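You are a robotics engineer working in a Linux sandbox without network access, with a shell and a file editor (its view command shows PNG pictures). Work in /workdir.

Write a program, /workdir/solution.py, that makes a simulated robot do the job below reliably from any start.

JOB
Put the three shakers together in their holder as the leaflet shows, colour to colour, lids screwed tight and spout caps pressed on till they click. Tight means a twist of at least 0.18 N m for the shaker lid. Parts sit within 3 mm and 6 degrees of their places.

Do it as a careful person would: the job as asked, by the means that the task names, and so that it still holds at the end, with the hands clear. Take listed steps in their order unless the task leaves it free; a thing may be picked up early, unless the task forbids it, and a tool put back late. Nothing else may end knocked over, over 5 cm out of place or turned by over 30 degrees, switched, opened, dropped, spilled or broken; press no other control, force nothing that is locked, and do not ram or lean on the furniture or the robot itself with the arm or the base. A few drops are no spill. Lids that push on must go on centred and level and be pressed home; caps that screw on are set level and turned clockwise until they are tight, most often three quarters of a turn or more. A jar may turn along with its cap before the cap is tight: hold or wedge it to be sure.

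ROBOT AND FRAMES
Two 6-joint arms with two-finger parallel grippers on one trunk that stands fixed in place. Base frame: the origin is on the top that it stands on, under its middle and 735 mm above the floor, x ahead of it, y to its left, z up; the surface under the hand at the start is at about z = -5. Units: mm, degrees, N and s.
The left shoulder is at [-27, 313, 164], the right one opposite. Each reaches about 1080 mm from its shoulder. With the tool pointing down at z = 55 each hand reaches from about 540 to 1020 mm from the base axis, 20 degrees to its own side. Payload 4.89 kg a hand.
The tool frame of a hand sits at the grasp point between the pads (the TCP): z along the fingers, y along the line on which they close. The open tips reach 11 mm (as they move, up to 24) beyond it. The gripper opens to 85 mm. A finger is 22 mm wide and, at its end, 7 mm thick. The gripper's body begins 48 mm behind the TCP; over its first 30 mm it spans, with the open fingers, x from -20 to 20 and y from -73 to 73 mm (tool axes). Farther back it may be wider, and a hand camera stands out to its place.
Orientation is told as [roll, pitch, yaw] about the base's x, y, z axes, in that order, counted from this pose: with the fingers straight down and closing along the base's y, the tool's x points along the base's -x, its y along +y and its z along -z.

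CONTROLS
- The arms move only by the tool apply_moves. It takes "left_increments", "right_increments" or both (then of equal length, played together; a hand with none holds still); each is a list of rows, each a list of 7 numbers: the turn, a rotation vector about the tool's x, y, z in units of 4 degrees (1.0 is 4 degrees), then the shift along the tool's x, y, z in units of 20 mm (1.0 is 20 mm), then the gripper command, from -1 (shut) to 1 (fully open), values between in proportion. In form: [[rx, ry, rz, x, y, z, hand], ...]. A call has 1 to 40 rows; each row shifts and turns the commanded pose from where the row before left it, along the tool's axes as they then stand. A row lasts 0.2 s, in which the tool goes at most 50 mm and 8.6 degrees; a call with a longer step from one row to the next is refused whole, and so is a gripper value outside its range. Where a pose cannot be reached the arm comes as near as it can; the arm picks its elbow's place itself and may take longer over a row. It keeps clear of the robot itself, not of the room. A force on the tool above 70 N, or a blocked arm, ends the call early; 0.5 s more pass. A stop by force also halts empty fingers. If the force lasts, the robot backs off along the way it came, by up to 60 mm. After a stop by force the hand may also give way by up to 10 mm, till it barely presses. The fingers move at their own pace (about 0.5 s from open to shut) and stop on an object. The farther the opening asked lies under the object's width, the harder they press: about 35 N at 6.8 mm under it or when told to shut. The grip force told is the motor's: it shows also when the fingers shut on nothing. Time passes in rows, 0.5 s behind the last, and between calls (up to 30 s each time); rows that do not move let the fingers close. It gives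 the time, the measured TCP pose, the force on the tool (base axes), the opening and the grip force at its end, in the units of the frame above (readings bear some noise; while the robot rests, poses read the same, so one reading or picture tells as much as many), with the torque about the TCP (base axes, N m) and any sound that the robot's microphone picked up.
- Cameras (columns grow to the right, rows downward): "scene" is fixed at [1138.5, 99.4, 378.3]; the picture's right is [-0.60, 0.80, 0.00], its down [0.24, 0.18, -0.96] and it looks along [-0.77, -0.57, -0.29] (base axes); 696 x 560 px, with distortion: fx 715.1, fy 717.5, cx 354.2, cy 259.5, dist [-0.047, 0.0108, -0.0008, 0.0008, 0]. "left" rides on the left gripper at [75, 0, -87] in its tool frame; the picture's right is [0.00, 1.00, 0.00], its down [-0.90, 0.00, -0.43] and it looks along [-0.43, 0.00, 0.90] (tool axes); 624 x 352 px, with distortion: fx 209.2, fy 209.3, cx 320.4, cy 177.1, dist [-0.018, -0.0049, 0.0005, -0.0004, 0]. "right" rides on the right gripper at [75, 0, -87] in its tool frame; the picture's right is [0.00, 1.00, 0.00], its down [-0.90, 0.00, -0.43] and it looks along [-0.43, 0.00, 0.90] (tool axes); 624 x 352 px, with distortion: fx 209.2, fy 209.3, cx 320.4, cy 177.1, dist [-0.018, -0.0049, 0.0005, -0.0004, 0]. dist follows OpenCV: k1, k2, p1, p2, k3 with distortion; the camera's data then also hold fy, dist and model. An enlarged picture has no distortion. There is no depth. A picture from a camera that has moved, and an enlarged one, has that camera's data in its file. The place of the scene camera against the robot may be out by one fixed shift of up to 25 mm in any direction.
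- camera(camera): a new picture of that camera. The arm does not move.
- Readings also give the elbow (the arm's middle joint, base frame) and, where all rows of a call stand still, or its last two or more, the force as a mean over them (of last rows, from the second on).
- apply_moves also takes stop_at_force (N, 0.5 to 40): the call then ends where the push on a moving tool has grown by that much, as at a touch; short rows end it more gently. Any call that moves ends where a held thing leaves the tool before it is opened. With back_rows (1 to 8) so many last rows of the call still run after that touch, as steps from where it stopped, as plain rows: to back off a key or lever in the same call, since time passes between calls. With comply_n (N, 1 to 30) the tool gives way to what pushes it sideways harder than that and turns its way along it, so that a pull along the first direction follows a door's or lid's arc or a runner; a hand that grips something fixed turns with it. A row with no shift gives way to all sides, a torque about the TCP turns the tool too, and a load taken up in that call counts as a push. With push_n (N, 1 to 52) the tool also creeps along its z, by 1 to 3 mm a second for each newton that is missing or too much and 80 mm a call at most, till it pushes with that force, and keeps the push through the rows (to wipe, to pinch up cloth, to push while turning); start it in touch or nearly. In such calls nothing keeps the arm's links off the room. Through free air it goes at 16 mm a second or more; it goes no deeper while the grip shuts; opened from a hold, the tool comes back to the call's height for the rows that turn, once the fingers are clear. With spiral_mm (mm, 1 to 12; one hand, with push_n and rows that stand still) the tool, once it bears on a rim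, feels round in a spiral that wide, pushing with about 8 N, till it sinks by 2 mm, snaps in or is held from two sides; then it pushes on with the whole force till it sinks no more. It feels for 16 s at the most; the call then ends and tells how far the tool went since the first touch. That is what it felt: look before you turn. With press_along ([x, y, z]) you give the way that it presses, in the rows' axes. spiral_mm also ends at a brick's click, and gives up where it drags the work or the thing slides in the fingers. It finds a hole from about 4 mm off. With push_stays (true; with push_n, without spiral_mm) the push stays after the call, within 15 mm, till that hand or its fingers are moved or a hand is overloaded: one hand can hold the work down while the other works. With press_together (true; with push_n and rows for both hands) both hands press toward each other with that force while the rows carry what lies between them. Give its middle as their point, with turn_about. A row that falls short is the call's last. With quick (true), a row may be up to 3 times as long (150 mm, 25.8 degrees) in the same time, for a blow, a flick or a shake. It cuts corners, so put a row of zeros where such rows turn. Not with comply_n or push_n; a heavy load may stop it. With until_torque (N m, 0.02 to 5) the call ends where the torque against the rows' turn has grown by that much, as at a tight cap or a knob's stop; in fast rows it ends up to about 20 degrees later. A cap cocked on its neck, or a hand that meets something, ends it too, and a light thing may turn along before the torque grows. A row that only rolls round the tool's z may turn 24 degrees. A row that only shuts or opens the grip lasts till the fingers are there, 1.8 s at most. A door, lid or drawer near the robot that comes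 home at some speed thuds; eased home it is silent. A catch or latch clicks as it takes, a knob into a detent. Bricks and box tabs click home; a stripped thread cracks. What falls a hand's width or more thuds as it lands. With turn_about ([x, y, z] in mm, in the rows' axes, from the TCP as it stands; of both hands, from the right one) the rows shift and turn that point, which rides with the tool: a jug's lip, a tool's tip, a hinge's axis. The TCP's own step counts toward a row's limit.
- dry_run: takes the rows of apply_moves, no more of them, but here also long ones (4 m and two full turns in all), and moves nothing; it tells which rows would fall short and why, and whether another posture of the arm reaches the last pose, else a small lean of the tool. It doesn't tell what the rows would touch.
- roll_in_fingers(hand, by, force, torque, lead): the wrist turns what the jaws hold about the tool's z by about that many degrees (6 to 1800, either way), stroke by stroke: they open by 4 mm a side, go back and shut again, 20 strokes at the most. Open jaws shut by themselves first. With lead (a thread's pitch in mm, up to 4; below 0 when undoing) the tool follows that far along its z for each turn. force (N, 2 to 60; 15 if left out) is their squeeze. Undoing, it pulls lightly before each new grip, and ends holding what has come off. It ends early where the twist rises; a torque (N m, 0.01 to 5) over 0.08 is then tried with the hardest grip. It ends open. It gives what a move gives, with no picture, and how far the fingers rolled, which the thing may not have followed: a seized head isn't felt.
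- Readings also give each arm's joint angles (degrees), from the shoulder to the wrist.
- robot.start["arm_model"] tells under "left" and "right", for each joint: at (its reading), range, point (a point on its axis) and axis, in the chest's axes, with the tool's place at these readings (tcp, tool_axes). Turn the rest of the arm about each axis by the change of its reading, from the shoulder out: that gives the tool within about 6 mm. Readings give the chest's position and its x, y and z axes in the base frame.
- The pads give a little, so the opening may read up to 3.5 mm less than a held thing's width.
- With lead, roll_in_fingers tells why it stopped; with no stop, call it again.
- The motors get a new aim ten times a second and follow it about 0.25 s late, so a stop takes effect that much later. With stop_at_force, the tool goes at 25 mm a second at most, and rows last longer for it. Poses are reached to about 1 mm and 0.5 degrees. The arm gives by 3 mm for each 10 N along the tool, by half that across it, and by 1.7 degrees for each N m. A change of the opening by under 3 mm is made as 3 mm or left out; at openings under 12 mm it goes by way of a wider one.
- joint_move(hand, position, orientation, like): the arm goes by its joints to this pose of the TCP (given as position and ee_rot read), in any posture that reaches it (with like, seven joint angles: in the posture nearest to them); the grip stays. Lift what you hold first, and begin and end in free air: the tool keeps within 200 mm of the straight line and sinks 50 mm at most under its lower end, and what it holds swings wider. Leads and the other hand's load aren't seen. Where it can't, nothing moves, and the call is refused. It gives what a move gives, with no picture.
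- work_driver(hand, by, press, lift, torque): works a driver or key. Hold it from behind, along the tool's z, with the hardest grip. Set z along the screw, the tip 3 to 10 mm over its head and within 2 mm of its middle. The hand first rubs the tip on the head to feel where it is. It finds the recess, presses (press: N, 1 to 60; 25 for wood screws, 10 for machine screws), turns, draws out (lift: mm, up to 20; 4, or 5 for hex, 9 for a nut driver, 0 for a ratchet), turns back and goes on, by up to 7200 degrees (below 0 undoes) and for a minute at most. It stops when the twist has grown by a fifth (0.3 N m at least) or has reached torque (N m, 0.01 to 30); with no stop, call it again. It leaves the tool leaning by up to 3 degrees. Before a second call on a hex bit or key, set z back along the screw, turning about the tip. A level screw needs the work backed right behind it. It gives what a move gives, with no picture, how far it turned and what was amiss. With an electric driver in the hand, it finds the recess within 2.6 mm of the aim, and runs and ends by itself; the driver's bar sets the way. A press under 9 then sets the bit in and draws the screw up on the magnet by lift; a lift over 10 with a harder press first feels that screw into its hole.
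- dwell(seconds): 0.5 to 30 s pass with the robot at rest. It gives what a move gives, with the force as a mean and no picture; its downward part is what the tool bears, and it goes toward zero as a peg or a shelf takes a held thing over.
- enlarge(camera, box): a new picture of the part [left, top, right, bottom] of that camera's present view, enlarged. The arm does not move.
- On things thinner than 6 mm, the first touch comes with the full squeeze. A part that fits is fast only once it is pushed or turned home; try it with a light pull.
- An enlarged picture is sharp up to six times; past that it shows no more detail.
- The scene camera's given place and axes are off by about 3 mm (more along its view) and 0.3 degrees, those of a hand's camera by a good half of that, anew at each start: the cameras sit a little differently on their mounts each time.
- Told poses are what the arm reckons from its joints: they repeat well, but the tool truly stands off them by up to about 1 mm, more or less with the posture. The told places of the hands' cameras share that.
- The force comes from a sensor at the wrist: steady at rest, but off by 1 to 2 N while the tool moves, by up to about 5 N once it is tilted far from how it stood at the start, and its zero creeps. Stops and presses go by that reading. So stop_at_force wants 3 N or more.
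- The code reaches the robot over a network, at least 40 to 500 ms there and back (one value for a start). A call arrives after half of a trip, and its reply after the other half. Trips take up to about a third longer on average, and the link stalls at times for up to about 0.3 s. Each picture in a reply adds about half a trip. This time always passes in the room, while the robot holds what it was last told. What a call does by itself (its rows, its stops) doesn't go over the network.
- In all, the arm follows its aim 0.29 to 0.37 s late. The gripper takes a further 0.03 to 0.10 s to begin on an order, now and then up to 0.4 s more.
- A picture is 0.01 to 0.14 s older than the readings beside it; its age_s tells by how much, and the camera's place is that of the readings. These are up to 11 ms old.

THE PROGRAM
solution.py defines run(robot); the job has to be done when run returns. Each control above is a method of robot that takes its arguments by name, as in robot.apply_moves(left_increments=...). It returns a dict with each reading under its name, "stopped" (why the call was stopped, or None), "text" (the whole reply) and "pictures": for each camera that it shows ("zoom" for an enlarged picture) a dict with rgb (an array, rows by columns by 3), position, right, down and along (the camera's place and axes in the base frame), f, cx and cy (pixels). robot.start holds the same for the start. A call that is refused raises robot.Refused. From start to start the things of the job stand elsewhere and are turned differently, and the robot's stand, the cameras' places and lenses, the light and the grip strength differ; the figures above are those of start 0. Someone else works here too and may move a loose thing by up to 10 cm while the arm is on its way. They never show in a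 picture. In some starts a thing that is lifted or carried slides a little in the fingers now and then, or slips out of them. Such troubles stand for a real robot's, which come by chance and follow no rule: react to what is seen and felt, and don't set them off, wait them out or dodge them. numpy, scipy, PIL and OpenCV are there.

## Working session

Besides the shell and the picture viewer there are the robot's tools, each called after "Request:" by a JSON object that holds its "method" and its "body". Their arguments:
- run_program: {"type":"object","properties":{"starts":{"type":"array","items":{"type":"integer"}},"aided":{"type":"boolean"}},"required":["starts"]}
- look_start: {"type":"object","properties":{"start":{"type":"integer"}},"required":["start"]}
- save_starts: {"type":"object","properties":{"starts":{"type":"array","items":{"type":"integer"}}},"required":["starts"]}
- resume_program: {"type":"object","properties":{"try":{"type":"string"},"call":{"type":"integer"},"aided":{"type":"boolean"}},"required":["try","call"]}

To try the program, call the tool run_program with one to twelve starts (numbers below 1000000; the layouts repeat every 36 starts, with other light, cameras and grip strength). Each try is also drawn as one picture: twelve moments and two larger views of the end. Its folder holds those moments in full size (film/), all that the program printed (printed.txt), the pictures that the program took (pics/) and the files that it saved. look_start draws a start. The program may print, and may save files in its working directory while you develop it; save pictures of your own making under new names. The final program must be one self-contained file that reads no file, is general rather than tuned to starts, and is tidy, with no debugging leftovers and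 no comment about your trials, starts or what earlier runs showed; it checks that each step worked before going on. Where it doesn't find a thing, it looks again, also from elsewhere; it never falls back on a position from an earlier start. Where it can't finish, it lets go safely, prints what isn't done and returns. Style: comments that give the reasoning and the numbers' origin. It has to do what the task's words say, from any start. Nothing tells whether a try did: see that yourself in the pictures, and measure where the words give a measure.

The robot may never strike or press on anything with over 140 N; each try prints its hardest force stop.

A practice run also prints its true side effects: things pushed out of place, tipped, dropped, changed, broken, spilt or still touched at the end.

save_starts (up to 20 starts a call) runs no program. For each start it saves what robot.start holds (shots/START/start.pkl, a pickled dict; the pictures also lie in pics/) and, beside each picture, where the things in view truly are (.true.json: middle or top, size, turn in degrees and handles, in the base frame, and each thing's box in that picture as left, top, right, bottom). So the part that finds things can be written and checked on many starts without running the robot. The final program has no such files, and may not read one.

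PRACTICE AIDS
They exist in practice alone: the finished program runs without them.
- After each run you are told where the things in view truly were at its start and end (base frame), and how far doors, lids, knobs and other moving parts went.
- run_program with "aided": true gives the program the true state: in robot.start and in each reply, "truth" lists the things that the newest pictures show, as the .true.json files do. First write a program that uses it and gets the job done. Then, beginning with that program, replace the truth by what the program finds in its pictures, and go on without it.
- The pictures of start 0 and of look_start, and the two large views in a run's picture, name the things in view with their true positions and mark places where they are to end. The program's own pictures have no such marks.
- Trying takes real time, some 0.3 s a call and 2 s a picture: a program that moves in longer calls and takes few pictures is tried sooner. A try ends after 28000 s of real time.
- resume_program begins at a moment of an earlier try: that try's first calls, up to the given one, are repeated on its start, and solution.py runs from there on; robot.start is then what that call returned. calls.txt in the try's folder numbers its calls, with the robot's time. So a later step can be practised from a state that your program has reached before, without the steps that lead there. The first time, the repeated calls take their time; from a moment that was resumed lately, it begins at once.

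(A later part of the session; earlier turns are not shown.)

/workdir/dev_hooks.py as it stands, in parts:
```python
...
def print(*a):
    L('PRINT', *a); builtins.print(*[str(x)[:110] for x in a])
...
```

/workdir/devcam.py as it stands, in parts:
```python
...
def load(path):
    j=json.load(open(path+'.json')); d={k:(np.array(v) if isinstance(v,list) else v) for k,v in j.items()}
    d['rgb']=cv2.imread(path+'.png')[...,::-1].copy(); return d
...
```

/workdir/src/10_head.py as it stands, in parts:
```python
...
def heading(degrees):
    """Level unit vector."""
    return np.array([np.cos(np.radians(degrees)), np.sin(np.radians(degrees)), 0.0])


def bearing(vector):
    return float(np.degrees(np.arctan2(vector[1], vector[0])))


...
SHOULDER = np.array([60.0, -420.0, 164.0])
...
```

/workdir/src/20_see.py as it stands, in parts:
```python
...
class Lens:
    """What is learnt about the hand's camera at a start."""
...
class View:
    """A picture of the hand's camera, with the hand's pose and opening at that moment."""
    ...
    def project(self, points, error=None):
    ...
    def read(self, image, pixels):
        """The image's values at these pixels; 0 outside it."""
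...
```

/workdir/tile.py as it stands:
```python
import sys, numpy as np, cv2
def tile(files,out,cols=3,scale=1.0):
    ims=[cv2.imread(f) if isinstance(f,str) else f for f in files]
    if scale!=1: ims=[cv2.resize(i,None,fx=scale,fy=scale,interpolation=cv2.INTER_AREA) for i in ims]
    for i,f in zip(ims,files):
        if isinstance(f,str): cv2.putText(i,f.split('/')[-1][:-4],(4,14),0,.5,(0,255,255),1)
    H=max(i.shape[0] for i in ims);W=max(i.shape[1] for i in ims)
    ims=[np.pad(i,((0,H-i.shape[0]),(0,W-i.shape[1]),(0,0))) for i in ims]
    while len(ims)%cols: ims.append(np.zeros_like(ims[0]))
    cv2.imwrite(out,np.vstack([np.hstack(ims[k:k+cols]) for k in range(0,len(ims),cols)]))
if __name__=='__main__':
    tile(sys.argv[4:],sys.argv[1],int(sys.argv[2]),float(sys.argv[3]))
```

```bash
cd /workdir && ls -d runs/018* | wc -l && sed -n 1,75p runs/018_start41/log.txt | cut -c1-170
```

```text
12
   2.4 learn_the_table
  32.0 survey
  38.0   see[1] <genexpr> red lid foot [ 744.5 -531.9   -5. ] d [ 2.  -1.9  0. ] tilt 0.0 m 1.00
  38.0   see[2] <genexpr> red lid foot [ 744.5 -531.9   -5. ] d [-0.5  0.6  0. ] tilt 0.0 m 1.00
  41.0   see[3] <genexpr> green cap foot [ 798.4 -409.9   -5. ] d [1.1 0.5 0. ] tilt 0.0 m 0.99
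  41.0   see[4] <genexpr> green cap foot [ 798.4 -409.9   -5. ] d [ 0.4 -0.2  0. ] tilt 0.0 m 0.99
  44.1   see[5] <genexpr> white cage foot [ 665.4 -365.4   -5. ] d [ 0.4 -0.4  0. ] tilt 0.0 m 1.00
  44.1   see[6] <genexpr> white cage foot [ 665.4 -365.4   -5. ] d [-0.8 -0.4  0. ] tilt 0.0 m 1.00
  47.8   see[7] <genexpr> white cage foot [ 418.3 -279.6   -5. ] d [0.8 0.4 0. ] tilt 0.0 m 1.00
  47.8   see[8] <genexpr> white cage foot [ 418.3 -279.6   -5. ] d [-0.4  0.4  0. ] tilt 0.0 m 1.00
  51.0   see[9] <genexpr> red cap foot [ 553.1 -349.8   -5. ] d [ 0.8 -0.1  0. ] tilt 0.0 m 1.00
  51.0   see[10] <genexpr> red cap foot [ 553.1 -349.8   -5. ] d [ 0.1 -0.8  0. ] tilt 0.0 m 1.00
  54.5   see[11] <genexpr> green lid foot [ 304.3 -320.8   -5. ] d [1.  0.8 0. ] tilt 0.0 m 1.00
  54.5   see[12] <genexpr> green lid foot [ 304.3 -320.8   -5. ] d [-0.7 -0.8  0. ] tilt 0.0 m 1.00
  57.4   see[13] <genexpr> white cage foot [ 408.  -378.8   -5. ] d [0.5 1.2 0. ] tilt 0.0 m 1.00
  57.4   see[14] <genexpr> white cage foot [ 408.  -378.8   -5. ] d [-1.2 -0.4  0. ] tilt 0.0 m 1.00
  61.1   see[15] <genexpr> blue lid foot [ 646.2 -241.7   -5. ] d [ 1.2 -1.7  0. ] tilt 0.0 m 0.99
  61.1   see[16] <genexpr> blue lid foot [ 646.2 -241.7   -5. ] d [-0.4 -0.   0. ] tilt 0.0 m 0.99
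  65.0   see[17] <genexpr> green bottle foot [ 616.4 -572.4   -5. ] d [-1.1  0.1  0. ] tilt 0.0 m 0.87
  65.0   see[18] <genexpr> green bottle foot [ 616.4 -572.4   -5. ] d [-4.9 -1.2 -0. ] tilt 0.0 m 0.87
  69.3   see[19] <genexpr> red bottle foot [ 231.9 -589.1   -5. ] d [-1.1 -3.1  0. ] tilt 0.0 m 0.88
  69.3   see[20] <genexpr> red bottle foot [ 231.9 -589.1   -5. ] d [-2.4  0.6  0. ] tilt 0.0 m 0.88
  72.4   see[21] <genexpr> blue cap foot [ 399.  -571.7   -5. ] d [ 0.7 -0.3  0. ] tilt 0.0 m 0.95
  72.4   see[22] <genexpr> blue cap foot [ 399.  -571.7   -5. ] d [ 0. -1.  0.] tilt 0.0 m 0.95
  75.5   see[23] <genexpr> blue bottle foot [ 213.5 -413.3   -5. ] d [-14.   -3.3   0. ] tilt 0.0 m 0.09
  75.5   loose 11 clutter 20784
  75.5 calibrate
 100.1 Holder(dot=array([ 514.5, -460.8,   31. ]), yaw=np.float64(0.07718401647190323), order=('blue', 'green', 'red')) [-0.01, -0.01] [0.95, 0.09, -0.0, 0.12, 0.03, 0.01
 100.1 PRINT Setback: the blue bottle was not found
 100.1 recover
 103.5     mv 1  [ 514.9 -461.3  205.1] [-170.2   -0.2   -0.1] F [0.5, 0.2, 0.2] Tz 0.0 gap 85.3 
 103.5 check_shakers
 107.5   see[24] seen_in_seat red bottle foot [ 602.5 -500.1    1. ] d [0. 0. 0.] tilt 0.0 m 0.00
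 110.2   see[25] seen_in_seat green bottle foot [ 514.5 -500.2    1. ] d [0. 0. 0.] tilt 0.0 m 0.00
 112.8   see[26] seen_in_seat blue bottle foot [ 426.9 -499.6    2.1] d [0.4 0.8 1.1] tilt 1.7 m 0.03
 112.8   stacks [[], [], []]
 152.1 survey
 152.1 examine bottle blue [ 198.  -482.5   55. ]
 169.9   see[29] examine blue bottle foot [ 184.2 -445.5   22.8] d [0. 0. 0.] tilt 87.3 m 0.72
 169.9   loose 12 clutter 20410
 169.9 pick blue bottle
 169.9 SETBACK in choose the hand has no room there
 169.9 PRINT Setback: the hand has no room there
 169.9 recover
 174.2     mv 1  [ 350.  -421.8  300.8] [-140.1   -0.1    0. ] F [-0.5, -1.1, -0.3] Tz 0.01 gap 85.3 
 174.2 check_shakers
 178.1   see[30] seen_in_seat red bottle foot [ 602.5 -500.1    1. ] d [0. 0. 0.] tilt 0.0 m 0.00
 180.7   see[31] seen_in_seat green bottle foot [ 514.5 -500.2    1. ] d [0. 0. 0.] tilt 0.0 m 0.00
 183.3   see[32] seen_in_seat blue bottle foot [ 426.7 -499.6    2. ] d [0.2 0.7 1. ] tilt 1.5 m 0.03
 183.3   stacks [[], [], []]
 222.7 survey
 222.7 examine bottle blue [ 200.  -482.7   55. ]
 240.2   see[35] examine blue bottle foot [ 183.5 -445.2   22.1] d [0. 0. 0.] tilt 87.5 m 0.70
 240.2   loose 12 clutter 20456
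 240.2 pick blue bottle
 240.2 SETBACK in choose the hand has no room there
 240.2 PRINT Setback: the hand has no room there
 240.2 recover
 244.6     mv 1  [ 350.3 -422.9  299.7] [-139.9    0.1    0.2] F [-0.5, -1.1, -0.1] Tz 0.04 gap 85.3 
 244.6 check_shakers
 248.4   see[36] seen_in_seat red bottle foot [ 602.5 -500.1    1. ] d [0. 0. 0.] tilt 0.0 m 0.00
 251.0   see[37] seen_in_seat green bottle foot [ 514.5 -500.2    1. ] d [0. 0. 0.] tilt 0.0 m 0.00
 253.6   see[38] seen_in_seat blue bottle foot [ 426.8 -499.8    1.9] d [0.3 0.5 0.9] tilt 1.4 m 0.03
 253.6   stacks [[], [], []]
 293.0 survey
 293.0 examine bottle blue [ 199.2 -483.8   55. ]
 310.9   see[41] examine blue bottle foot [ 209.4 -561.3   25.3] d [0. 0. 0.] tilt 90.0 m 0.52
 310.9 examine bottle blue [ 212. -538.   55.]
 330.6   see[44] examine blue bottle foot [ 184.5 -444.7   24.3] d [0. 0. 0.] tilt 90.3 m 0.59
 330.6   loose 12 clutter 20364
 330.6 pick blue bottle
 330.6 SETBACK in choose the hand has no room there
 330.6 PRINT Setback: the hand has no room there
 330.6 recover
 335.1     mv 1  [ 342.3 -491.9  299.2] [-140.3   -0.3    0. ] F [-0.5, -0.6, 0.5] Tz 0.01 gap 85.3 
```

View /workdir/runs/018_start41/film.png

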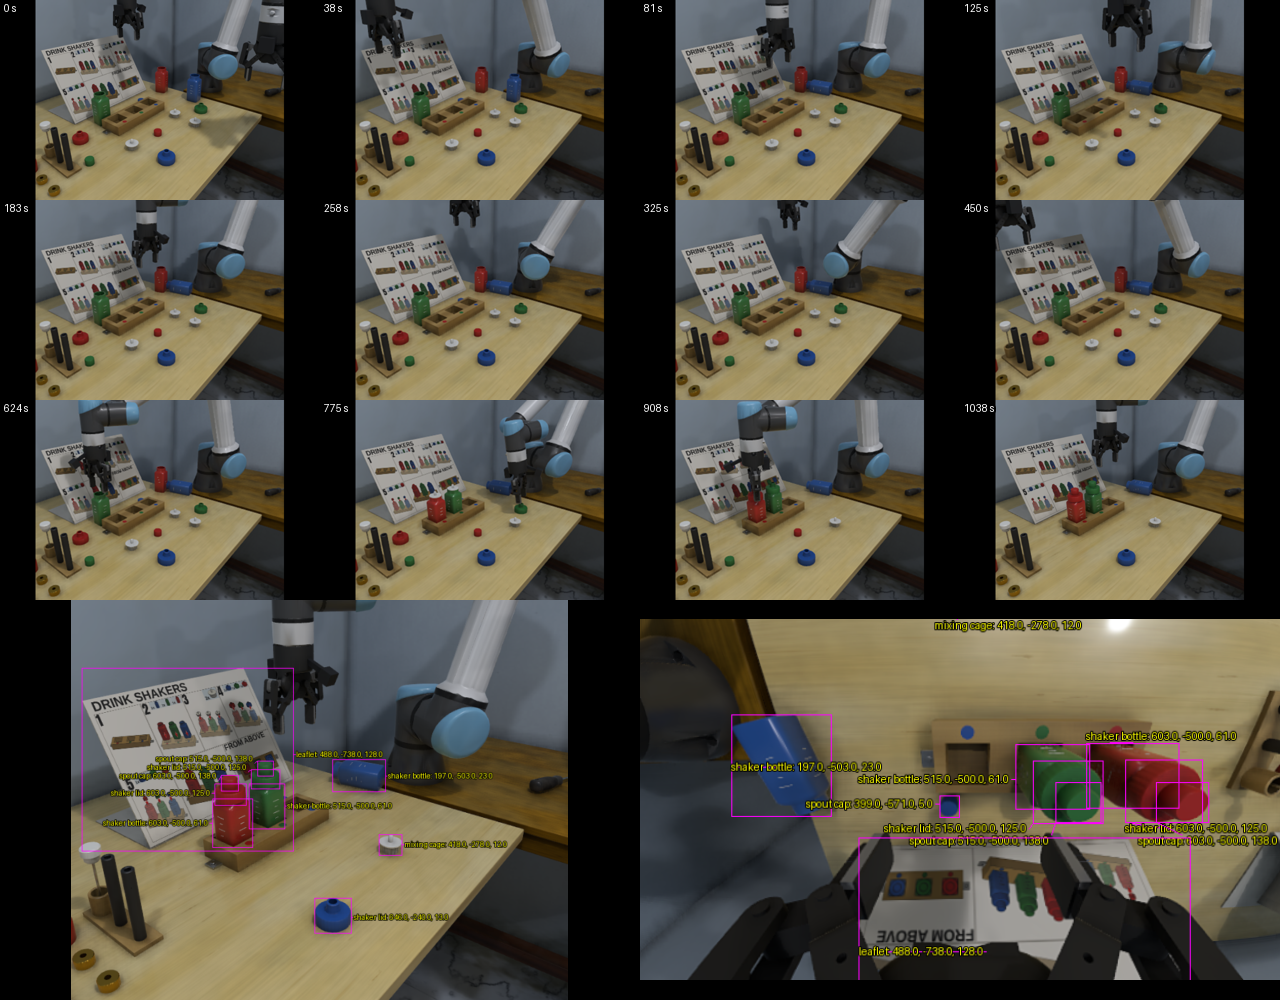

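```bash
cd /workdir && for s in 40 41 42 43 44 45 46 47 48 50 55 68; do echo -n "$s: "; grep -h spout runs/018_start$s/log.txt | awk '{printf "%s ", $NF}' | cut -c1-150; echo; done; grep -n -B12 -A3 SETBACK runs/018_start45/log.txt | head -24 | cut -c1-170; echo; grep -n -B8 -A1 'SETBACK' runs/018_start55/log.txt | sed -n 12,34p | cut -c1-210
```

```text
40: 0.28 0.39 0.47 1.01 0.97 1.02 0.72 0.89 1.03 

41: 0.32 0.43 0.96 0.96 0.72 0.89 

42: 0.32 0.41 0.45 1.13 0.90 0.32 0.97 1.07 1.01 0.77 0.93 1.01 

43: 0.31 0.43 0.46 1.13 1.16 0.70 0.71 0.91 1.03 

44: 0.30 0.42 0.47 1.12 1.19 0.73 0.67 0.92 1.03 

45: 0.30 0.42 0.51 0.30 0.45 0.53 0.30 0.44 0.53 0.30 0.44 0.52 0.30 0.44 0.54 0.31 0.43 0.51 0.30 0.42 0.54 0.30 0.42 0.52 1.04 0.72 0.71 0.92 0.51 

46: 0.31 0.41 0.47 0.32 0.39 0.47 0.31 0.39 0.46 0.31 0.40 0.47 0.32 0.39 0.47 0.32 0.39 0.47 0.32 0.39 0.48 0.31 0.38 0.47 1.01 1.01 0.74 0.89 0.47 

47: 0.26 0.42 0.46 0.26 0.42 0.45 1.03 1.02 1.01 0.65 0.90 1.02 

48: 0.29 0.34 0.47 1.01 0.28 0.36 1.07 0.29 0.37 1.07 0.28 0.36 1.07 0.28 0.36 1.07 0.29 0.36 1.07 0.29 0.36 1.08 0.28 0.35 1.07 0.29 0.37 1.07 0.29 0.35 

50: 0.37 0.39 0.46 1.01 0.36 0.41 1.07 0.36 0.42 1.07 0.36 0.39 1.06 0.36 0.42 1.06 0.37 0.41 1.07 0.37 0.41 1.07 0.36 0.41 1.06 1.06 0.83 0.40 1.01 

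55: 0.45 0.47 0.44 0.46 0.46 0.44 0.47 0.35 0.46 1.22 0.98 0.79 1.04 

68: 0.35 0.44 0.49 0.35 0.42 0.50 1.01 1.00 0.87 0.79 0.95 1.02 

261- 562.6   spout[113] 0.30
262- 562.6   see[114] seen_in_seat red lid foot [ 652.3 -499.   108.5] d [0.8 0.3 0.8] tilt 0.5 m 0.79
263- 562.6   see[115] seen_in_seat red lid foot [ 652.4 -499.6  107.7] d [ 0.8 -0.3  0. ] tilt 0.0 m 0.79
264- 565.2   spout[116] 0.42
265- 565.2   see[117] seen_in_seat green lid foot [ 564.4 -498.9  108.5] d [0.7 1.2 0.8] tilt 0.5 m 0.78
266- 565.2   see[118] seen_in_seat green lid foot [ 564.5 -499.5  107.7] d [0.7 0.7 0. ] tilt 0.0 m 0.78
267- 567.9   spout[119] 0.51
268- 567.9   stacks [[True, True, True], [True, True, True], [True, True, True, False]]
269- 567.9 press blue
270- 567.9   chose [ 476.5 -499.8  172.7] [-90.   0.   0.] 0.0 room 51.3
271- 569.5     mv 1  [ 476.9 -499.9  201.2] [-90.   -0.2  -0.1] F [0.4, 0.5, 0.8] Tz 0.01 gap 0.0 
272- 574.9     mv 8 stop_a=4 [ 476.  -499.6  167.6] [-90.   -0.1  -0.1] F [-0.7, 1.1, 1.5] Tz 0.04 gap 0.0 
273: 576.5 SETBACK in press the blue cap did not click on
274- 576.5 PRINT Setback: the blue cap did not click on
275- 576.5 recover
276- 579.1     mv 1  [ 476.5 -499.8  204.3] [-90.   -0.1  -0.1] F [-0.5, 0.6, 0.2] Tz 0.0 gap 85.1 
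--
280- 581.9   see[122] seen_in_seat red lid foot [ 652.3 -499.5  107.7] d [ 0.8 -0.2  0. ] tilt 0.0 m 0.79
281- 584.5   spout[123] 0.45
282- 584.5   see[124] seen_in_seat green lid foot [ 564.3 -498.8  108.4] d [0.5 1.4 0.7] tilt 0.6 m 0.78
283- 584.5   see[125] seen_in_seat green lid foot [ 564.3 -499.3  107.7] d [0.6 0.8 0. ] tilt 0.0 m 0.78
284- 587.2   spout[126] 0.53
285- 587.2   stacks [[True, True, True], [True, True, True], [True, True, True, False]]
286- 625.1 survey

217- 538.0   see[109] examine green lid foot [ 193.  -517.8   -6.2] d [0. 0. 0.] tilt 17.5 m 0.75
218- 538.0   loose 5 clutter 23517
219- 538.0 pick green lid
220- 538.0   chose [ 198.5 -518.4   11.8] [-6.1 24.4  0. ] 72 room 29.3
221- 546.3   see[110] measure green lid foot [ 193.2 -518.4   -6.2] d [ 0.2 -0.6  0. ] tilt 17.5 m 0.80
222- 552.2     mv 22 stop_a=6 [ 198.1 -518.9   64.2] [-6.2 24.5  0. ] F [0.8, -0.5, 0.1] Tz 0.0 gap 72.1 
223- 552.2   see[111] measure green lid foot [ 194.1 -518.7   -6.2] d [ 0.8 -0.3  0. ] tilt 17.5 m 0.77
224- 557.5     mv 12 stop_a=6 [ 199.2 -519.    13.9] [-6.2 24.5  0. ] F [1.2, -0.2, 0.7] Tz 0.04 gap 72.1 stopped in row 12 : the force on the tool changed by as much as was asked
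225: 557.5 SETBACK in pick a move was stopped in row 12 (right hand): the force on the tool changed by as much as was asked
226- 557.5 PRINT Setback: a move was stopped in row 12 (right hand): the force on the tool changed by as much as was asked
--
240- 618.4 survey
241- 618.4   loose 5 clutter 24085
242- 618.4 pick green lid
243- 618.4   chose [ 199.5 -519.3   11.8] [-6.5 24.4  0. ] 72 room 29.3
244- 626.1   see[121] measure green lid foot [ 193.2 -518.4   -6.2] d [-0.9  0.3  0. ] tilt 17.5 m 0.81
245- 632.0     mv 22 stop_a=6 [ 199.  -519.8   63.7] [-6.3 24.5  0.2] F [0.1, -0.2, 0.1] Tz 0.01 gap 72.1 
246- 632.0   see[122] measure green lid foot [ 193.9 -518.6   -6.2] d [ 0.7 -0.2  0. ] tilt 17.5 m 0.78
247- 636.0     mv 12 stop_a=6 [ 199.3 -520.4   13.8] [-6.4 24.2  0. ] F [0.8, -0.7, 0.8] Tz 0.02 gap 72.1 stopped in row 12 : the force on the tool changed by as much as was asked
248: 636.0 SETBACK in pick a move was stopped in row 12 (right hand): the force on the tool changed by as much as was asked
249- 636.0 PRINT Setback: a move was stopped in row 12 (right hand): the force on the tool changed by as much as was asked
--
263- 696.8 survey
```

```bash
cd /workdir && grep -n -B6 'SETBACK' runs/018_start46/log.txt | head -16 | cut -c1-190; echo ...; awk '/held thing left/{f=1} f' runs/018_start46/log.txt | grep -v 'seen_in_seat\|spout' | head -48 | cut -c1-190
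```

```text
80- 193.5   see[42] measure red bottle foot [ 316.7 -603.4   -5. ] d [ 0.1 -0.1  0. ] tilt 0.0 m 0.82
81- 195.6     mv 1  [ 316.6 -602.8   84. ] [-182.1    0.2   -0.1] F [-0.4, -0.1, -0.1] Tz 0.0 gap 52.0 
82- 195.6   see[43] pick red bottle foot [ 316.8 -603.2   -5. ] d [0.1 0.2 0. ] tilt 0.0 m 0.74
83- 195.6 place red
84- 195.6   chose [ 603.8 -550.    90. ] [-179.9    0.2    0. ] 66 room 30.1
85- 195.6   route 19 foot z [24, 45, 61, 61, 61, 61, 91, 131, 130, 90] cpu 1.7
86: 203.4 SETBACK in place the arm fell short of its aim
--
317- 742.4   stacks [[True, True, True], [True, True, True], [True, True, True]]
318- 742.4 pick blue cap
319- 742.4   chose [ 439.6 -366.2   22.1] [-90.   0.   0.] 46 room 39.5
320- 746.8   see[148] measure blue cap foot [ 439.2 -364.8   -5. ] d [-0.3  1.4  0. ] tilt 0.0 m 0.87
321- 752.8     mv 25 stop_a=6 [ 439.2 -364.9   47.9] [-89.7  -0.1   0.1] F [0.3, 0.1, 0.1] Tz 0.02 gap 46.3 
322- 752.8   see[149] measure blue cap foot [ 439.2 -364.8   -5. ] d [0. 0. 0.] tilt 0.0 m 0.00
323: 752.8 SETBACK in pick the blue cap is not where it was
--
...
 837.7     mv 13  [ 445.5 -467.7  153.9] [-105.1  -10.1    0.1] F [0.6, 0.1, 0.1] Tz -0.04 gap 0.0 stopped in row 7 : the held thing left the tool
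 837.7 SETBACK in place a move was stopped in row 7 (right hand): the held thing left the tool
 837.7 PRINT Setback: a move was stopped in row 7 (right hand): the held thing left the tool
 837.7 recover
 840.4     mv 1  [ 445.3 -467.7  204.9] [-105.1  -10.1    0. ] F [0.2, -0.1, 0.0] Tz -0.03 gap 84.8 
 840.4 check_shakers
 849.0   stacks [[True, True, True], [True, True, True], [True, True, True]]
 888.4 survey
 888.4 examine cap blue [ 442.7 -375.3    4.5]
 904.2   see[180] examine blue cap foot [ 435.4 -378.6    8.7] d [0. 0. 0.] tilt 90.4 m 0.84
 904.2   loose 3 clutter 16856
 904.2 pick blue cap
 904.2   chose [ 454.6 -372.3   23. ] [-161.9  -40.     0. ] 46 room 25.4
 909.1     mv 12  [ 454.6 -372.7  164.9] [-162.   -39.8    0.1] F [0.8, -0.3, -0.9] Tz -0.11 gap 46.0 
 909.1   see[181] measure blue cap foot [ 435.7 -378.3    8.7] d [0.2 0.3 0. ] tilt 90.4 m 0.90
 914.7     mv 23 stop_a=6 [ 455.3 -372.8   58.4] [-162.   -39.8    0.1] F [0.5, 0.2, -1.4] Tz -0.07 gap 46.0 
 914.7   see[182] measure blue cap foot [ 436.6 -378.     8.7] d [0.9 0.3 0. ] tilt 90.4 m 0.82
 918.5     mv 8 stop_a=6 [ 455.9 -371.2   23.1] [-161.6  -39.9    0.1] F [0.4, -0.3, -1.4] Tz -0.09 gap 46.0 
 918.5   see[183] measure blue cap foot [ 436.9 -377.6    8.7] d [0.4 0.4 0. ] tilt 90.4 m 0.79
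 920.5     mv 1  [ 455.9 -371.2   23.1] [-161.6  -39.9    0.1] F [0.5, -0.2, -1.1] Tz -0.08 gap 28.1 
 920.5   see[184] measure_held blue cap foot [ 437.1 -377.9    9.3] d [ 0.2 -0.3  0.5] tilt 92.5 m 0.91
 920.5 put_down
 920.5   chose [ 492.4 -365.7   18.2] [-30.  52.   0.] 46.1 room 19.5
 920.5   route 22 foot z [10, 11, 10, 10, 10, 10, 10, 11, 11, 11, 11] cpu 0.1
 927.6     mv 27  [ 492.9 -365.9   33.5] [-30.   52.2   0.1] F [0.7, -1.1, -2.1] Tz -0.11 gap 28.1 
 929.7     mv 10 stop_a=4 [ 492.8 -365.8   18.6] [-30.   52.3   0.1] F [0.7, -1.1, -1.0] Tz -0.15 gap 28.1 stopped in row 7 : the force on the tool changed by as much as was asked
 930.9     mv 1  [ 492.8 -365.9   18.5] [-30.   52.3   0.1] F [0.5, -1.2, -2.0] Tz -0.14 gap 46.0 
 932.5 examine cap blue [ 480.3 -358.1    8.7]
 949.2   see[187] examine blue cap foot [ 482.5 -358.8   -2.7] d [0. 0. 0.] tilt 7.2 m 0.76
 949.2 pick blue cap
 949.2   chose [ 482.  -358.5   23.3] [-134.3   -3.2    0. ] 46 room 40.3
 953.3   see[188] measure blue cap foot [ 482.7 -358.8   -2.7] d [0.2 0.1 0. ] tilt 7.2 m 0.73
 959.1     mv 24 stop_a=6 [ 482.6 -358.    52.7] [-134.4   -3.    -0.3] F [0.1, 0.1, 0.1] Tz -0.01 gap 46.0 
 959.1   see[189] measure blue cap foot [ 482.8 -358.5   -2.7] d [0.1 0.3 0. ] tilt 7.2 m 0.65
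 961.5     mv 7 stop_a=6 [ 482.  -358.1   22.7] [-134.    -3.3    0.2] F [0.1, 0.3, 0.0] Tz -0.03 gap 46.0 
 961.5   see[190] measure blue cap foot [ 482.6 -358.4   -2.7] d [-0.2  0.   0. ] tilt 7.2 m 0.62
 963.6     mv 1  [ 481.9 -358.1   22.9] [-134.    -3.3    0.2] F [0.0, -0.1, 0.0] Tz -0.02 gap 27.6 
 963.6   see[191] measure_held blue cap foot [ 481.9 -359.6   -3.1] d [-0.7 -1.1 -0.4] tilt 3.7 m 0.66
 963.6 put_down
 963.6   chose [ 480.1 -357.2   21.8] [-120.    -2.6    0. ] 45.6 room 38.8
 963.6   route 3 foot z [10, 10] cpu 0.0
 969.0     mv 10 stop_a=4 [ 480.6 -357.1   22.8] [-120.1   -2.7    0. ] F [0.2, 0.0, 0.7] Tz -0.03 gap 27.6 stopped in row 7 : the force on the tool changed by as much as was asked
 970.2     mv 1  [ 480.6 -357.1   22.8] [-120.1   -2.7    0. ] F [-0.1, -0.2, 0.1] Tz -0.03 gap 45.2 
 971.5 examine cap blue [ 480.5 -357.9    6.3]
 989.9   see[194] examine blue cap foot [ 481.4 -356.8   -2.7] d [0. 0. 0.] tilt 11.8 m 0.75
 989.9 pick blue cap
 989.9   chose [ 480.9 -357.7   23.2] [-118.8   -3.2    0. ] 46 room 40.1
 993.9   see[195] measure blue cap foot [ 481.7 -357.1   -2.7] d [ 0.3 -0.2  0. ] tilt 11.8 m 0.73
```

```bash
cd /workdir && r=runs/018_start46; python3 tile.py /tmp/a.png 3 .7 $r/ov178.jpg $r/ov179.jpg $r/ov180.jpg $r/ov185.jpg $r/ov186.jpg $r/ov187.jpg runs/018_start55/ov107.jpg runs/018_start55/ov108.jpg runs/018_start55/ov109.jpg runs/018_start45/ov113.jpg runs/018_start45/ov119.jpg runs/018_start44/$(grep spout runs/018_start44/log.txt | sed -n 7p | sed 's/.*\[\(.*\)\].*/ov\1.jpg/'); awk '$1>993' $r/log.txt | grep -v 'seen_in_seat\|spout\| measure ' | head -40 | cut -c1-170
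```

```text
 999.7     mv 24 stop_a=6 [ 480.5 -358.8   52.3] [-118.8   -3.4   -0.2] F [0.2, 0.1, 0.2] Tz -0.01 gap 45.2 
1003.3     mv 7 stop_a=6 [ 481.2 -357.5   23.4] [-118.8   -3.     0.2] F [0.0, 0.1, 0.3] Tz -0.02 gap 45.2 
1005.3     mv 1  [ 481.2 -357.4   23.5] [-118.8   -3.     0.2] F [-0.2, 0.1, 0.4] Tz -0.03 gap 27.3 
1005.3   see[198] measure_held blue cap foot [ 481.6 -358.2   -3.3] d [-0.4 -1.3 -0.6] tilt 4.2 m 0.59
1005.3 put_down
1005.3   chose [ 480.7 -355.5   21.7] [-120.    -7.2    0. ] 45.3 room 37.9
1005.3   route 2 foot z [10] cpu 0.0
1010.4     mv 10 stop_a=4 [ 480.5 -355.6   24.1] [-119.9   -7.1    0. ] F [0.8, -0.2, 0.5] Tz -0.02 gap 27.3 stopped in row 7 : the force on the tool changed by as much a
1011.5     mv 1  [ 480.4 -355.6   24.1] [-119.9   -7.1    0. ] F [0.6, 0.1, 0.1] Tz -0.01 gap 45.2 
1012.9 examine cap blue [ 479.9 -358.     6.9]
1031.3   see[201] examine blue cap foot [ 479.  -358.7   -2.7] d [0. 0. 0.] tilt 1.7 m 0.77
1031.3   see[204] examine blue cap foot [ 479.  -359.2   -2.7] d [ 0.1 -0.5  0. ] tilt 0.0 m 0.77
1031.3 pick blue cap
1031.3   chose [ 479.  -359.2   24.4] [-135.    0.    0.] 46 room 41.8
1041.6     mv 25 stop_a=6 [ 479.  -359.5   49.8] [-135.2   -0.1    0.1] F [0.2, -0.1, 0.3] Tz 0.01 gap 45.2 
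1045.2     mv 7 stop_a=6 [ 479.1 -358.5   23.9] [-135.2   -0.1    0.1] F [0.0, -0.3, 0.5] Tz 0.0 gap 45.2 
1048.4     mv 1  [ 480.2 -358.1   24.7] [-134.7    0.1   -0.2] F [-0.2, -0.3, 0.5] Tz -0.02 gap 28.1 
1048.4   see[208] pick blue cap foot [ 480.5 -358.9   -2.7] d [ 0.4 -0.8  0. ] tilt 0.0 m 0.68
1048.4 place blue
1048.4   chose [ 427.8 -550.   157.3] [-134.9    0.1    0. ] 42 room 32.6
1048.4   route 9 foot z [16, 56, 96, 136, 156] cpu 0.0
1052.4   see[209] measure_held blue cap foot [ 427.6 -506.1  155.3] d [-0.2 -0.1 -0.5] tilt 0.5 m 0.76
1060.0     mv 9 comply=3 stop_a=5 [ 427.6 -549.8  172.8] [-135.2   -0.2   -0.3] F [-0.2, -0.3, 1.1] Tz 0.01 gap 28.1 stopped in row 3 : the force on the tool changed by a
1061.0     mv 8 comply=3 stop_a=5 [ 427.6 -549.8  172.8] [-135.2   -0.2   -0.3] F [0.2, -0.2, 1.2] Tz 0.01 gap 28.1 stopped in row 2 : the force on the tool changed by as
1062.0     mv 8 comply=3 stop_a=5 [ 427.6 -549.8  172.8] [-135.2   -0.2   -0.3] F [0.3, -0.3, 0.8] Tz 0.0 gap 28.1 stopped in row 2 : the force on the tool changed by as 
1062.0   short 15.0 False
1063.2   see[210] measure_held blue cap foot [ 427.6 -550.6  157.9] d [ 0.1 -0.   0.2] tilt 0.2 m 0.83
1070.6     mv 9 comply=3 stop_a=5 [ 428.1 -549.2  173. ] [-135.2   -0.4    0.1] F [0.5, -0.2, 1.7] Tz -0.01 gap 28.1 stopped in row 3 : the force on the tool changed by a
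1071.6     mv 9 comply=3 stop_a=5 [ 428.  -549.2  173. ] [-135.2   -0.4    0.1] F [0.6, -0.3, 1.5] Tz 0.01 gap 28.1 stopped in row 3 : the force on the tool changed by as
1089.0     mv 2 push_n=10 spiral=4 [ 427.2 -549.2  173. ] [-134.3   -0.3    0.3] F [1.4, -0.6, 8.3] Tz -0.02 gap 28.1  the right tool went since the first touch: [-0.7, -
1090.0     mv 8 comply=3 stop_a=5 [ 427.5 -549.1  172.8] [-135.2   -0.4    0.4] F [0.1, -0.1, 1.1] Tz -0.03 gap 28.1 stopped in row 3 : the force on the tool changed by a
1090.0   short 15.2 False
1091.2   see[211] measure_held blue cap foot [ 427.2 -551.8  156.6] d [-0.5 -0.6 -1.1] tilt 0.1 m 0.83
1094.0     mv 10 comply=3 stop_a=5 [ 428.3 -548.8  172.6] [-135.1   -0.4    0.3] F [0.0, 0.1, 1.1] Tz 0.01 gap 28.1 stopped in row 4 : the force on the tool changed by as
1095.0     mv 8 comply=3 stop_a=5 [ 428.3 -548.8  172.6] [-135.1   -0.4    0.3] F [0.3, -0.1, 1.6] Tz 0.0 gap 28.1 stopped in row 3 : the force on the tool changed by as 
1112.4     mv 2 push_n=10 spiral=4 [ 428.7 -548.1  172.7] [-134.    -0.5    0.5] F [-0.6, -0.9, 7.6] Tz 0.02 gap 28.1  the right tool went since the first touch: [0.1, 0.
1113.4     mv 7 comply=3 stop_a=5 [ 428.8 -548.6  172.6] [-134.9   -0.5    0.5] F [0.1, -0.5, 1.0] Tz -0.02 gap 28.1 stopped in row 2 : the force on the tool changed by a
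1113.4   short 13.9 False
1114.6 SETBACK in place the blue cap does not go into its seat
1114.6 PRINT Setback: the blue cap does not go into its seat
```

View /tmp/a.png

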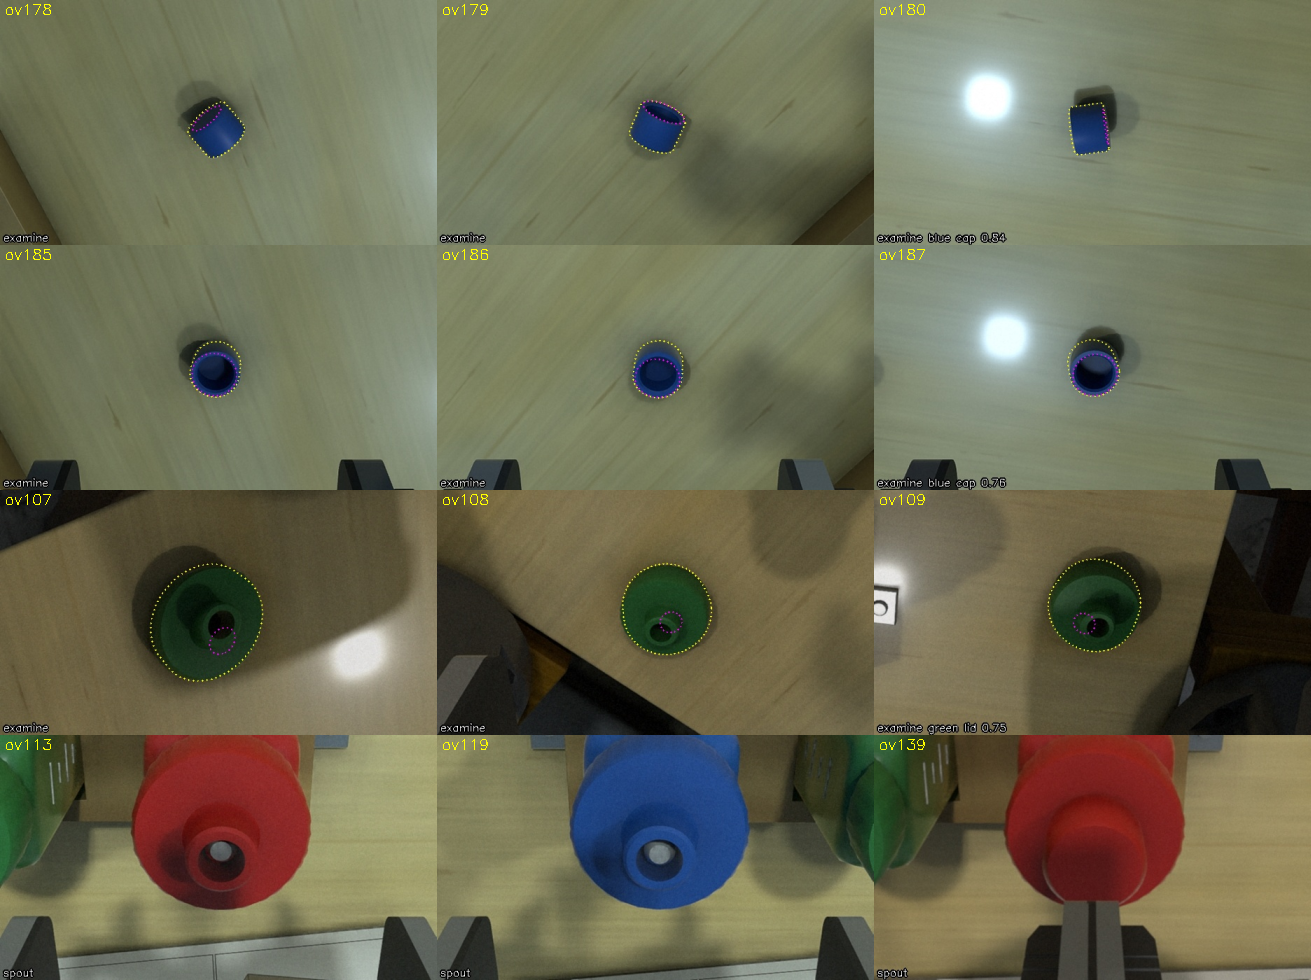

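```bash
cd /workdir && python3 - <<'P'
import json,glob,numpy as np
T=json.load(open('truth.json')); print(type(T), list(T)[:3] if isinstance(T,dict) else len(T)); k=list(T)[0]; print(str(T[k])[:600])
print(open(sorted(glob.glob('shots/0/**/*.true.json',recursive=True))[0]).read()[:700])
P
cat devview.py
```

```text
<class 'dict'> ['0', '1', '2']
[{'name': 'shaker bottle', 'centre': [300.0, -550.0, 55.0], 'size': [52.0, 52.0, 120.0], 'yaw': 122.0, 'tilt': 0, 'foot_top_z': [-5.0, 115.0], 'box': [-34, -33, 70, 72]}, {'name': 'mixing cage', 'centre': [360.0, -320.0, 12.0], 'size': [42.0, 42.0, 34.0], 'yaw': -168.0, 'tilt': 0, 'foot_top_z': [-5.0, 29.0], 'box': [162, 40, 192, 71]}, {'name': 'shaker bottle', 'centre': [503.0, -293.0, 55.0], 'size': [52.0, 52.0, 120.0], 'yaw': 82.0, 'tilt': 0, 'foot_top_z': [-5.0, 115.0], 'box': [163, 124, 228, 175]}, {'name': 'mixing cage', 'centre': [555.0, -377.0, 12.0], 'size': [42.0, 42.0, 34.0], 'yaw':
{"time_s": 0.0, "things": [{"name": "shaker bottle", "centre": [300.0, -550.0, 55.0], "size": [52.0, 52.0, 120.0], "yaw": 122.0, "tilt": 0, "foot_top_z": [-5.0, 115.0], "box": [-34, -33, 70, 72]}, {"name": "mixing cage", "centre": [360.0, -320.0, 12.0], "size": [42.0, 42.0, 34.0], "yaw": -168.0, "tilt": 0, "foot_top_z": [-5.0, 29.0], "box": [162, 40, 192, 71]}, {"name": "shaker bottle", "centre": [503.0, -293.0, 55.0], "size": [52.0, 52.0, 120.0], "yaw": 82.0, "tilt": 0, "foot_top_z": [-5.0, 115.0], "box": [163, 124, 228, 175]}, {"name": "mixing cage", "centre": [555.0, -377.0, 12.0], "size": [42.0, 42.0, 34.0], "yaw": 172.0, "tilt": 0, "foot_top_z": [-5.0, 29.0], "box": [164, 162, 183, 177]
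import glob, json, numpy as np, cv2
from devcam import load
from tile import tile
src=''.join(open(f).read() for f in sorted(glob.glob('/workdir/src/*.py')))
exec(compile(src,'solution_all','exec'),globals())
CAMT=np.array([[0,1,0],[-.9026,0,-.4305],[-.4305,0,.9026]]).T
def mkview(path,lens,gap=85.):
    P=load(path); M=np.array([P['right'],P['down'],P['along']]).T; R=M@CAMT.T
    yaw=np.degrees(np.arctan2(-R[0,1],R[1,1])); own=(turn(Z,yaw)@DOWN).T@R[:,2]
    return View(P,lens,Pose(P['position']-R@[75,0,-87],yaw,np.degrees(np.arctan2(own[0],own[2]))),gap)
def overlay(view,parts,txt='',hand=True,gain=1):
    im=np.clip(np.asarray(view.picture['rgb'])[...,::-1].astype(float)*gain,0,255).astype(np.uint8).copy()
    if hand:
        cs,_=cv2.findContours((view.clear<.5).astype(np.uint8),cv2.RETR_LIST,cv2.CHAIN_APPROX_SIMPLE); cv2.drawContours(im,cs,-1,(255,128,0),1)
    for p in parts:
        own,n,o=outline(view,p)
        for q,oo in zip(view.project(p.points(own)),o):
            if np.all(np.abs(q)<5000): cv2.circle(im,(int(q[0]*16),int(q[1]*16)),10,(0,255,255) if oo else (255,0,255),-1,shift=4)
    cv2.putText(im,txt,(4,im.shape[0]-6),0,.5,(0,0,0),3);cv2.putText(im,txt,(4,im.shape[0]-6),0,.5,(255,255,255),1)
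    return im
```

```bash
cd /workdir
python3 - <<'P'
import json,glob,pickle,numpy as np,cv2
from devview import *
T=json.load(open('truth.json'))
for k,ths in T.items():
    o=[]
    for t in ths:
        d=np.array(t['centre'][:2])-[60,-420]
        if t['name']=='shaker bottle' and np.hypot(*d)<250: o.append(f"r{np.hypot(*d):.0f} b{bearing(d):.0f}")
    S=pickle.load(open(f'shots/{k}/start.pkl','rb'))
    print(k,o,'pan0',S['right_joint angles'][0],end=' | ')
print()
ims=[]
for k in ('5','4','8','19'):
    S=pickle.load(open(f'shots/{k}/start.pkl','rb')); P=S['pictures']['scene']
    v=View(P,Lens(),None,85); im=np.ascontiguousarray(P['rgb'][...,::-1]).copy()
    pan=S['right_joint angles'][0]; side=heading(pan+90); fw=heading(pan)
    for off,r in ((140,60),(200,60),(218,5)):
        pts=np.array([SHOULDER+side*off+r*(np.cos(a)*fw+np.sin(a)*Z) for a in np.linspace(0,6.28,40)])
        for q in v.project(pts): cv2.circle(im,(int(q[0]),int(q[1])),1,(0,255,255) if off==200 else (0,0,255),-1)
    c=v.project(SHOULDER+side*140).astype(int); ims.append(cv2.resize(im[max(c[1]-110,0):c[1]+110,max(c[0]-110,0):c[0]+110],(330,330)))
cv2.imwrite('/tmp/a.png',np.hstack(ims)); print(S['arm_model']['right'])
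P
```

```text
0 [] pan0 -33.7 | 1 [] pan0 -93.2 | 2 [] pan0 -26.8 | 3 [] pan0 -97.0 | 4 ['r149 b-27'] pan0 -45.6 | 5 ['r238 b-43', 'r168 b6'] pan0 -39.9 | 6 [] pan0 -30.7 | 7 ['r216 b14', 'r243 b-30'] pan0 -35.1 | 8 [] pan0 -36.8 | 9 ['r213 b-24'] pan0 -36.0 | 10 [] pan0 -73.9 | 11 [] pan0 -31.1 | 12 ['r234 b17'] pan0 -26.1 | 13 [] pan0 -34.1 | 14 [] pan0 -72.5 | 15 [] pan0 -43.2 | 16 [] pan0 -40.8 | 17 [] pan0 -40.6 | 18 [] pan0 -34.6 | 19 ['r232 b-37'] pan0 -41.3 | 20 [] pan0 -74.4 | 21 ['r235 b-14'] pan0 -72.3 | 22 [] pan0 -30.4 | 23 [] pan0 -45.4 | 24 [] pan0 -72.2 | 25 [] pan0 -98.0 | 26 [] pan0 -73.9 | 27 [] pan0 -38.9 | 28 [] pan0 -73.1 | 29 ['r187 b-26'] pan0 -75.6 | 30 [] pan0 -37.2 | 31 [] pan0 -41.4 | 32 [] pan0 -37.2 | 33 [] pan0 -35.4 | 34 [] pan0 -38.3 | 35 [] pan0 -44.5 | 
{'at': [-41.34, -2.49, 0.0, 92.48, 90.06, 89.97, -41.35], 'range': [[-170.0, 170.0], [-95.0, 112.0], [0.0, 0.0], [2.0, 164.0], [-66.0, 273.0], [-170.0, 170.0], [-175.0, 175.0]], 'point': [[60.0, -420.0, 0.0], [151.2, -316.4, 0.0], [151.2, -316.4, 0.0], [50.8, -402.6, 424.6], [345.1, -661.5, 424.7], [429.0, -566.2, 424.7], [504.2, -632.3, 324.8]], 'axis': [[0.0, 0.0, 1.0], [0.6606, 0.7507, 0.0], [0.0, 0.0, 0.0], [0.6606, 0.7507, 0.0], [-0.6606, -0.7507, 0.0], [-0.7507, 0.6606, -0.0012], [0.0012, -0.0004, -1.0]], 'slides': [False, False, False, False, False, False, False], 'tcp': [504.3, -632.3, 182.8], 'tool_axes': [[-1.0, 0.0, -0.0012], [0.0, 1.0, -0.0004], [0.0012, -0.0004, -1.0]]}
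```

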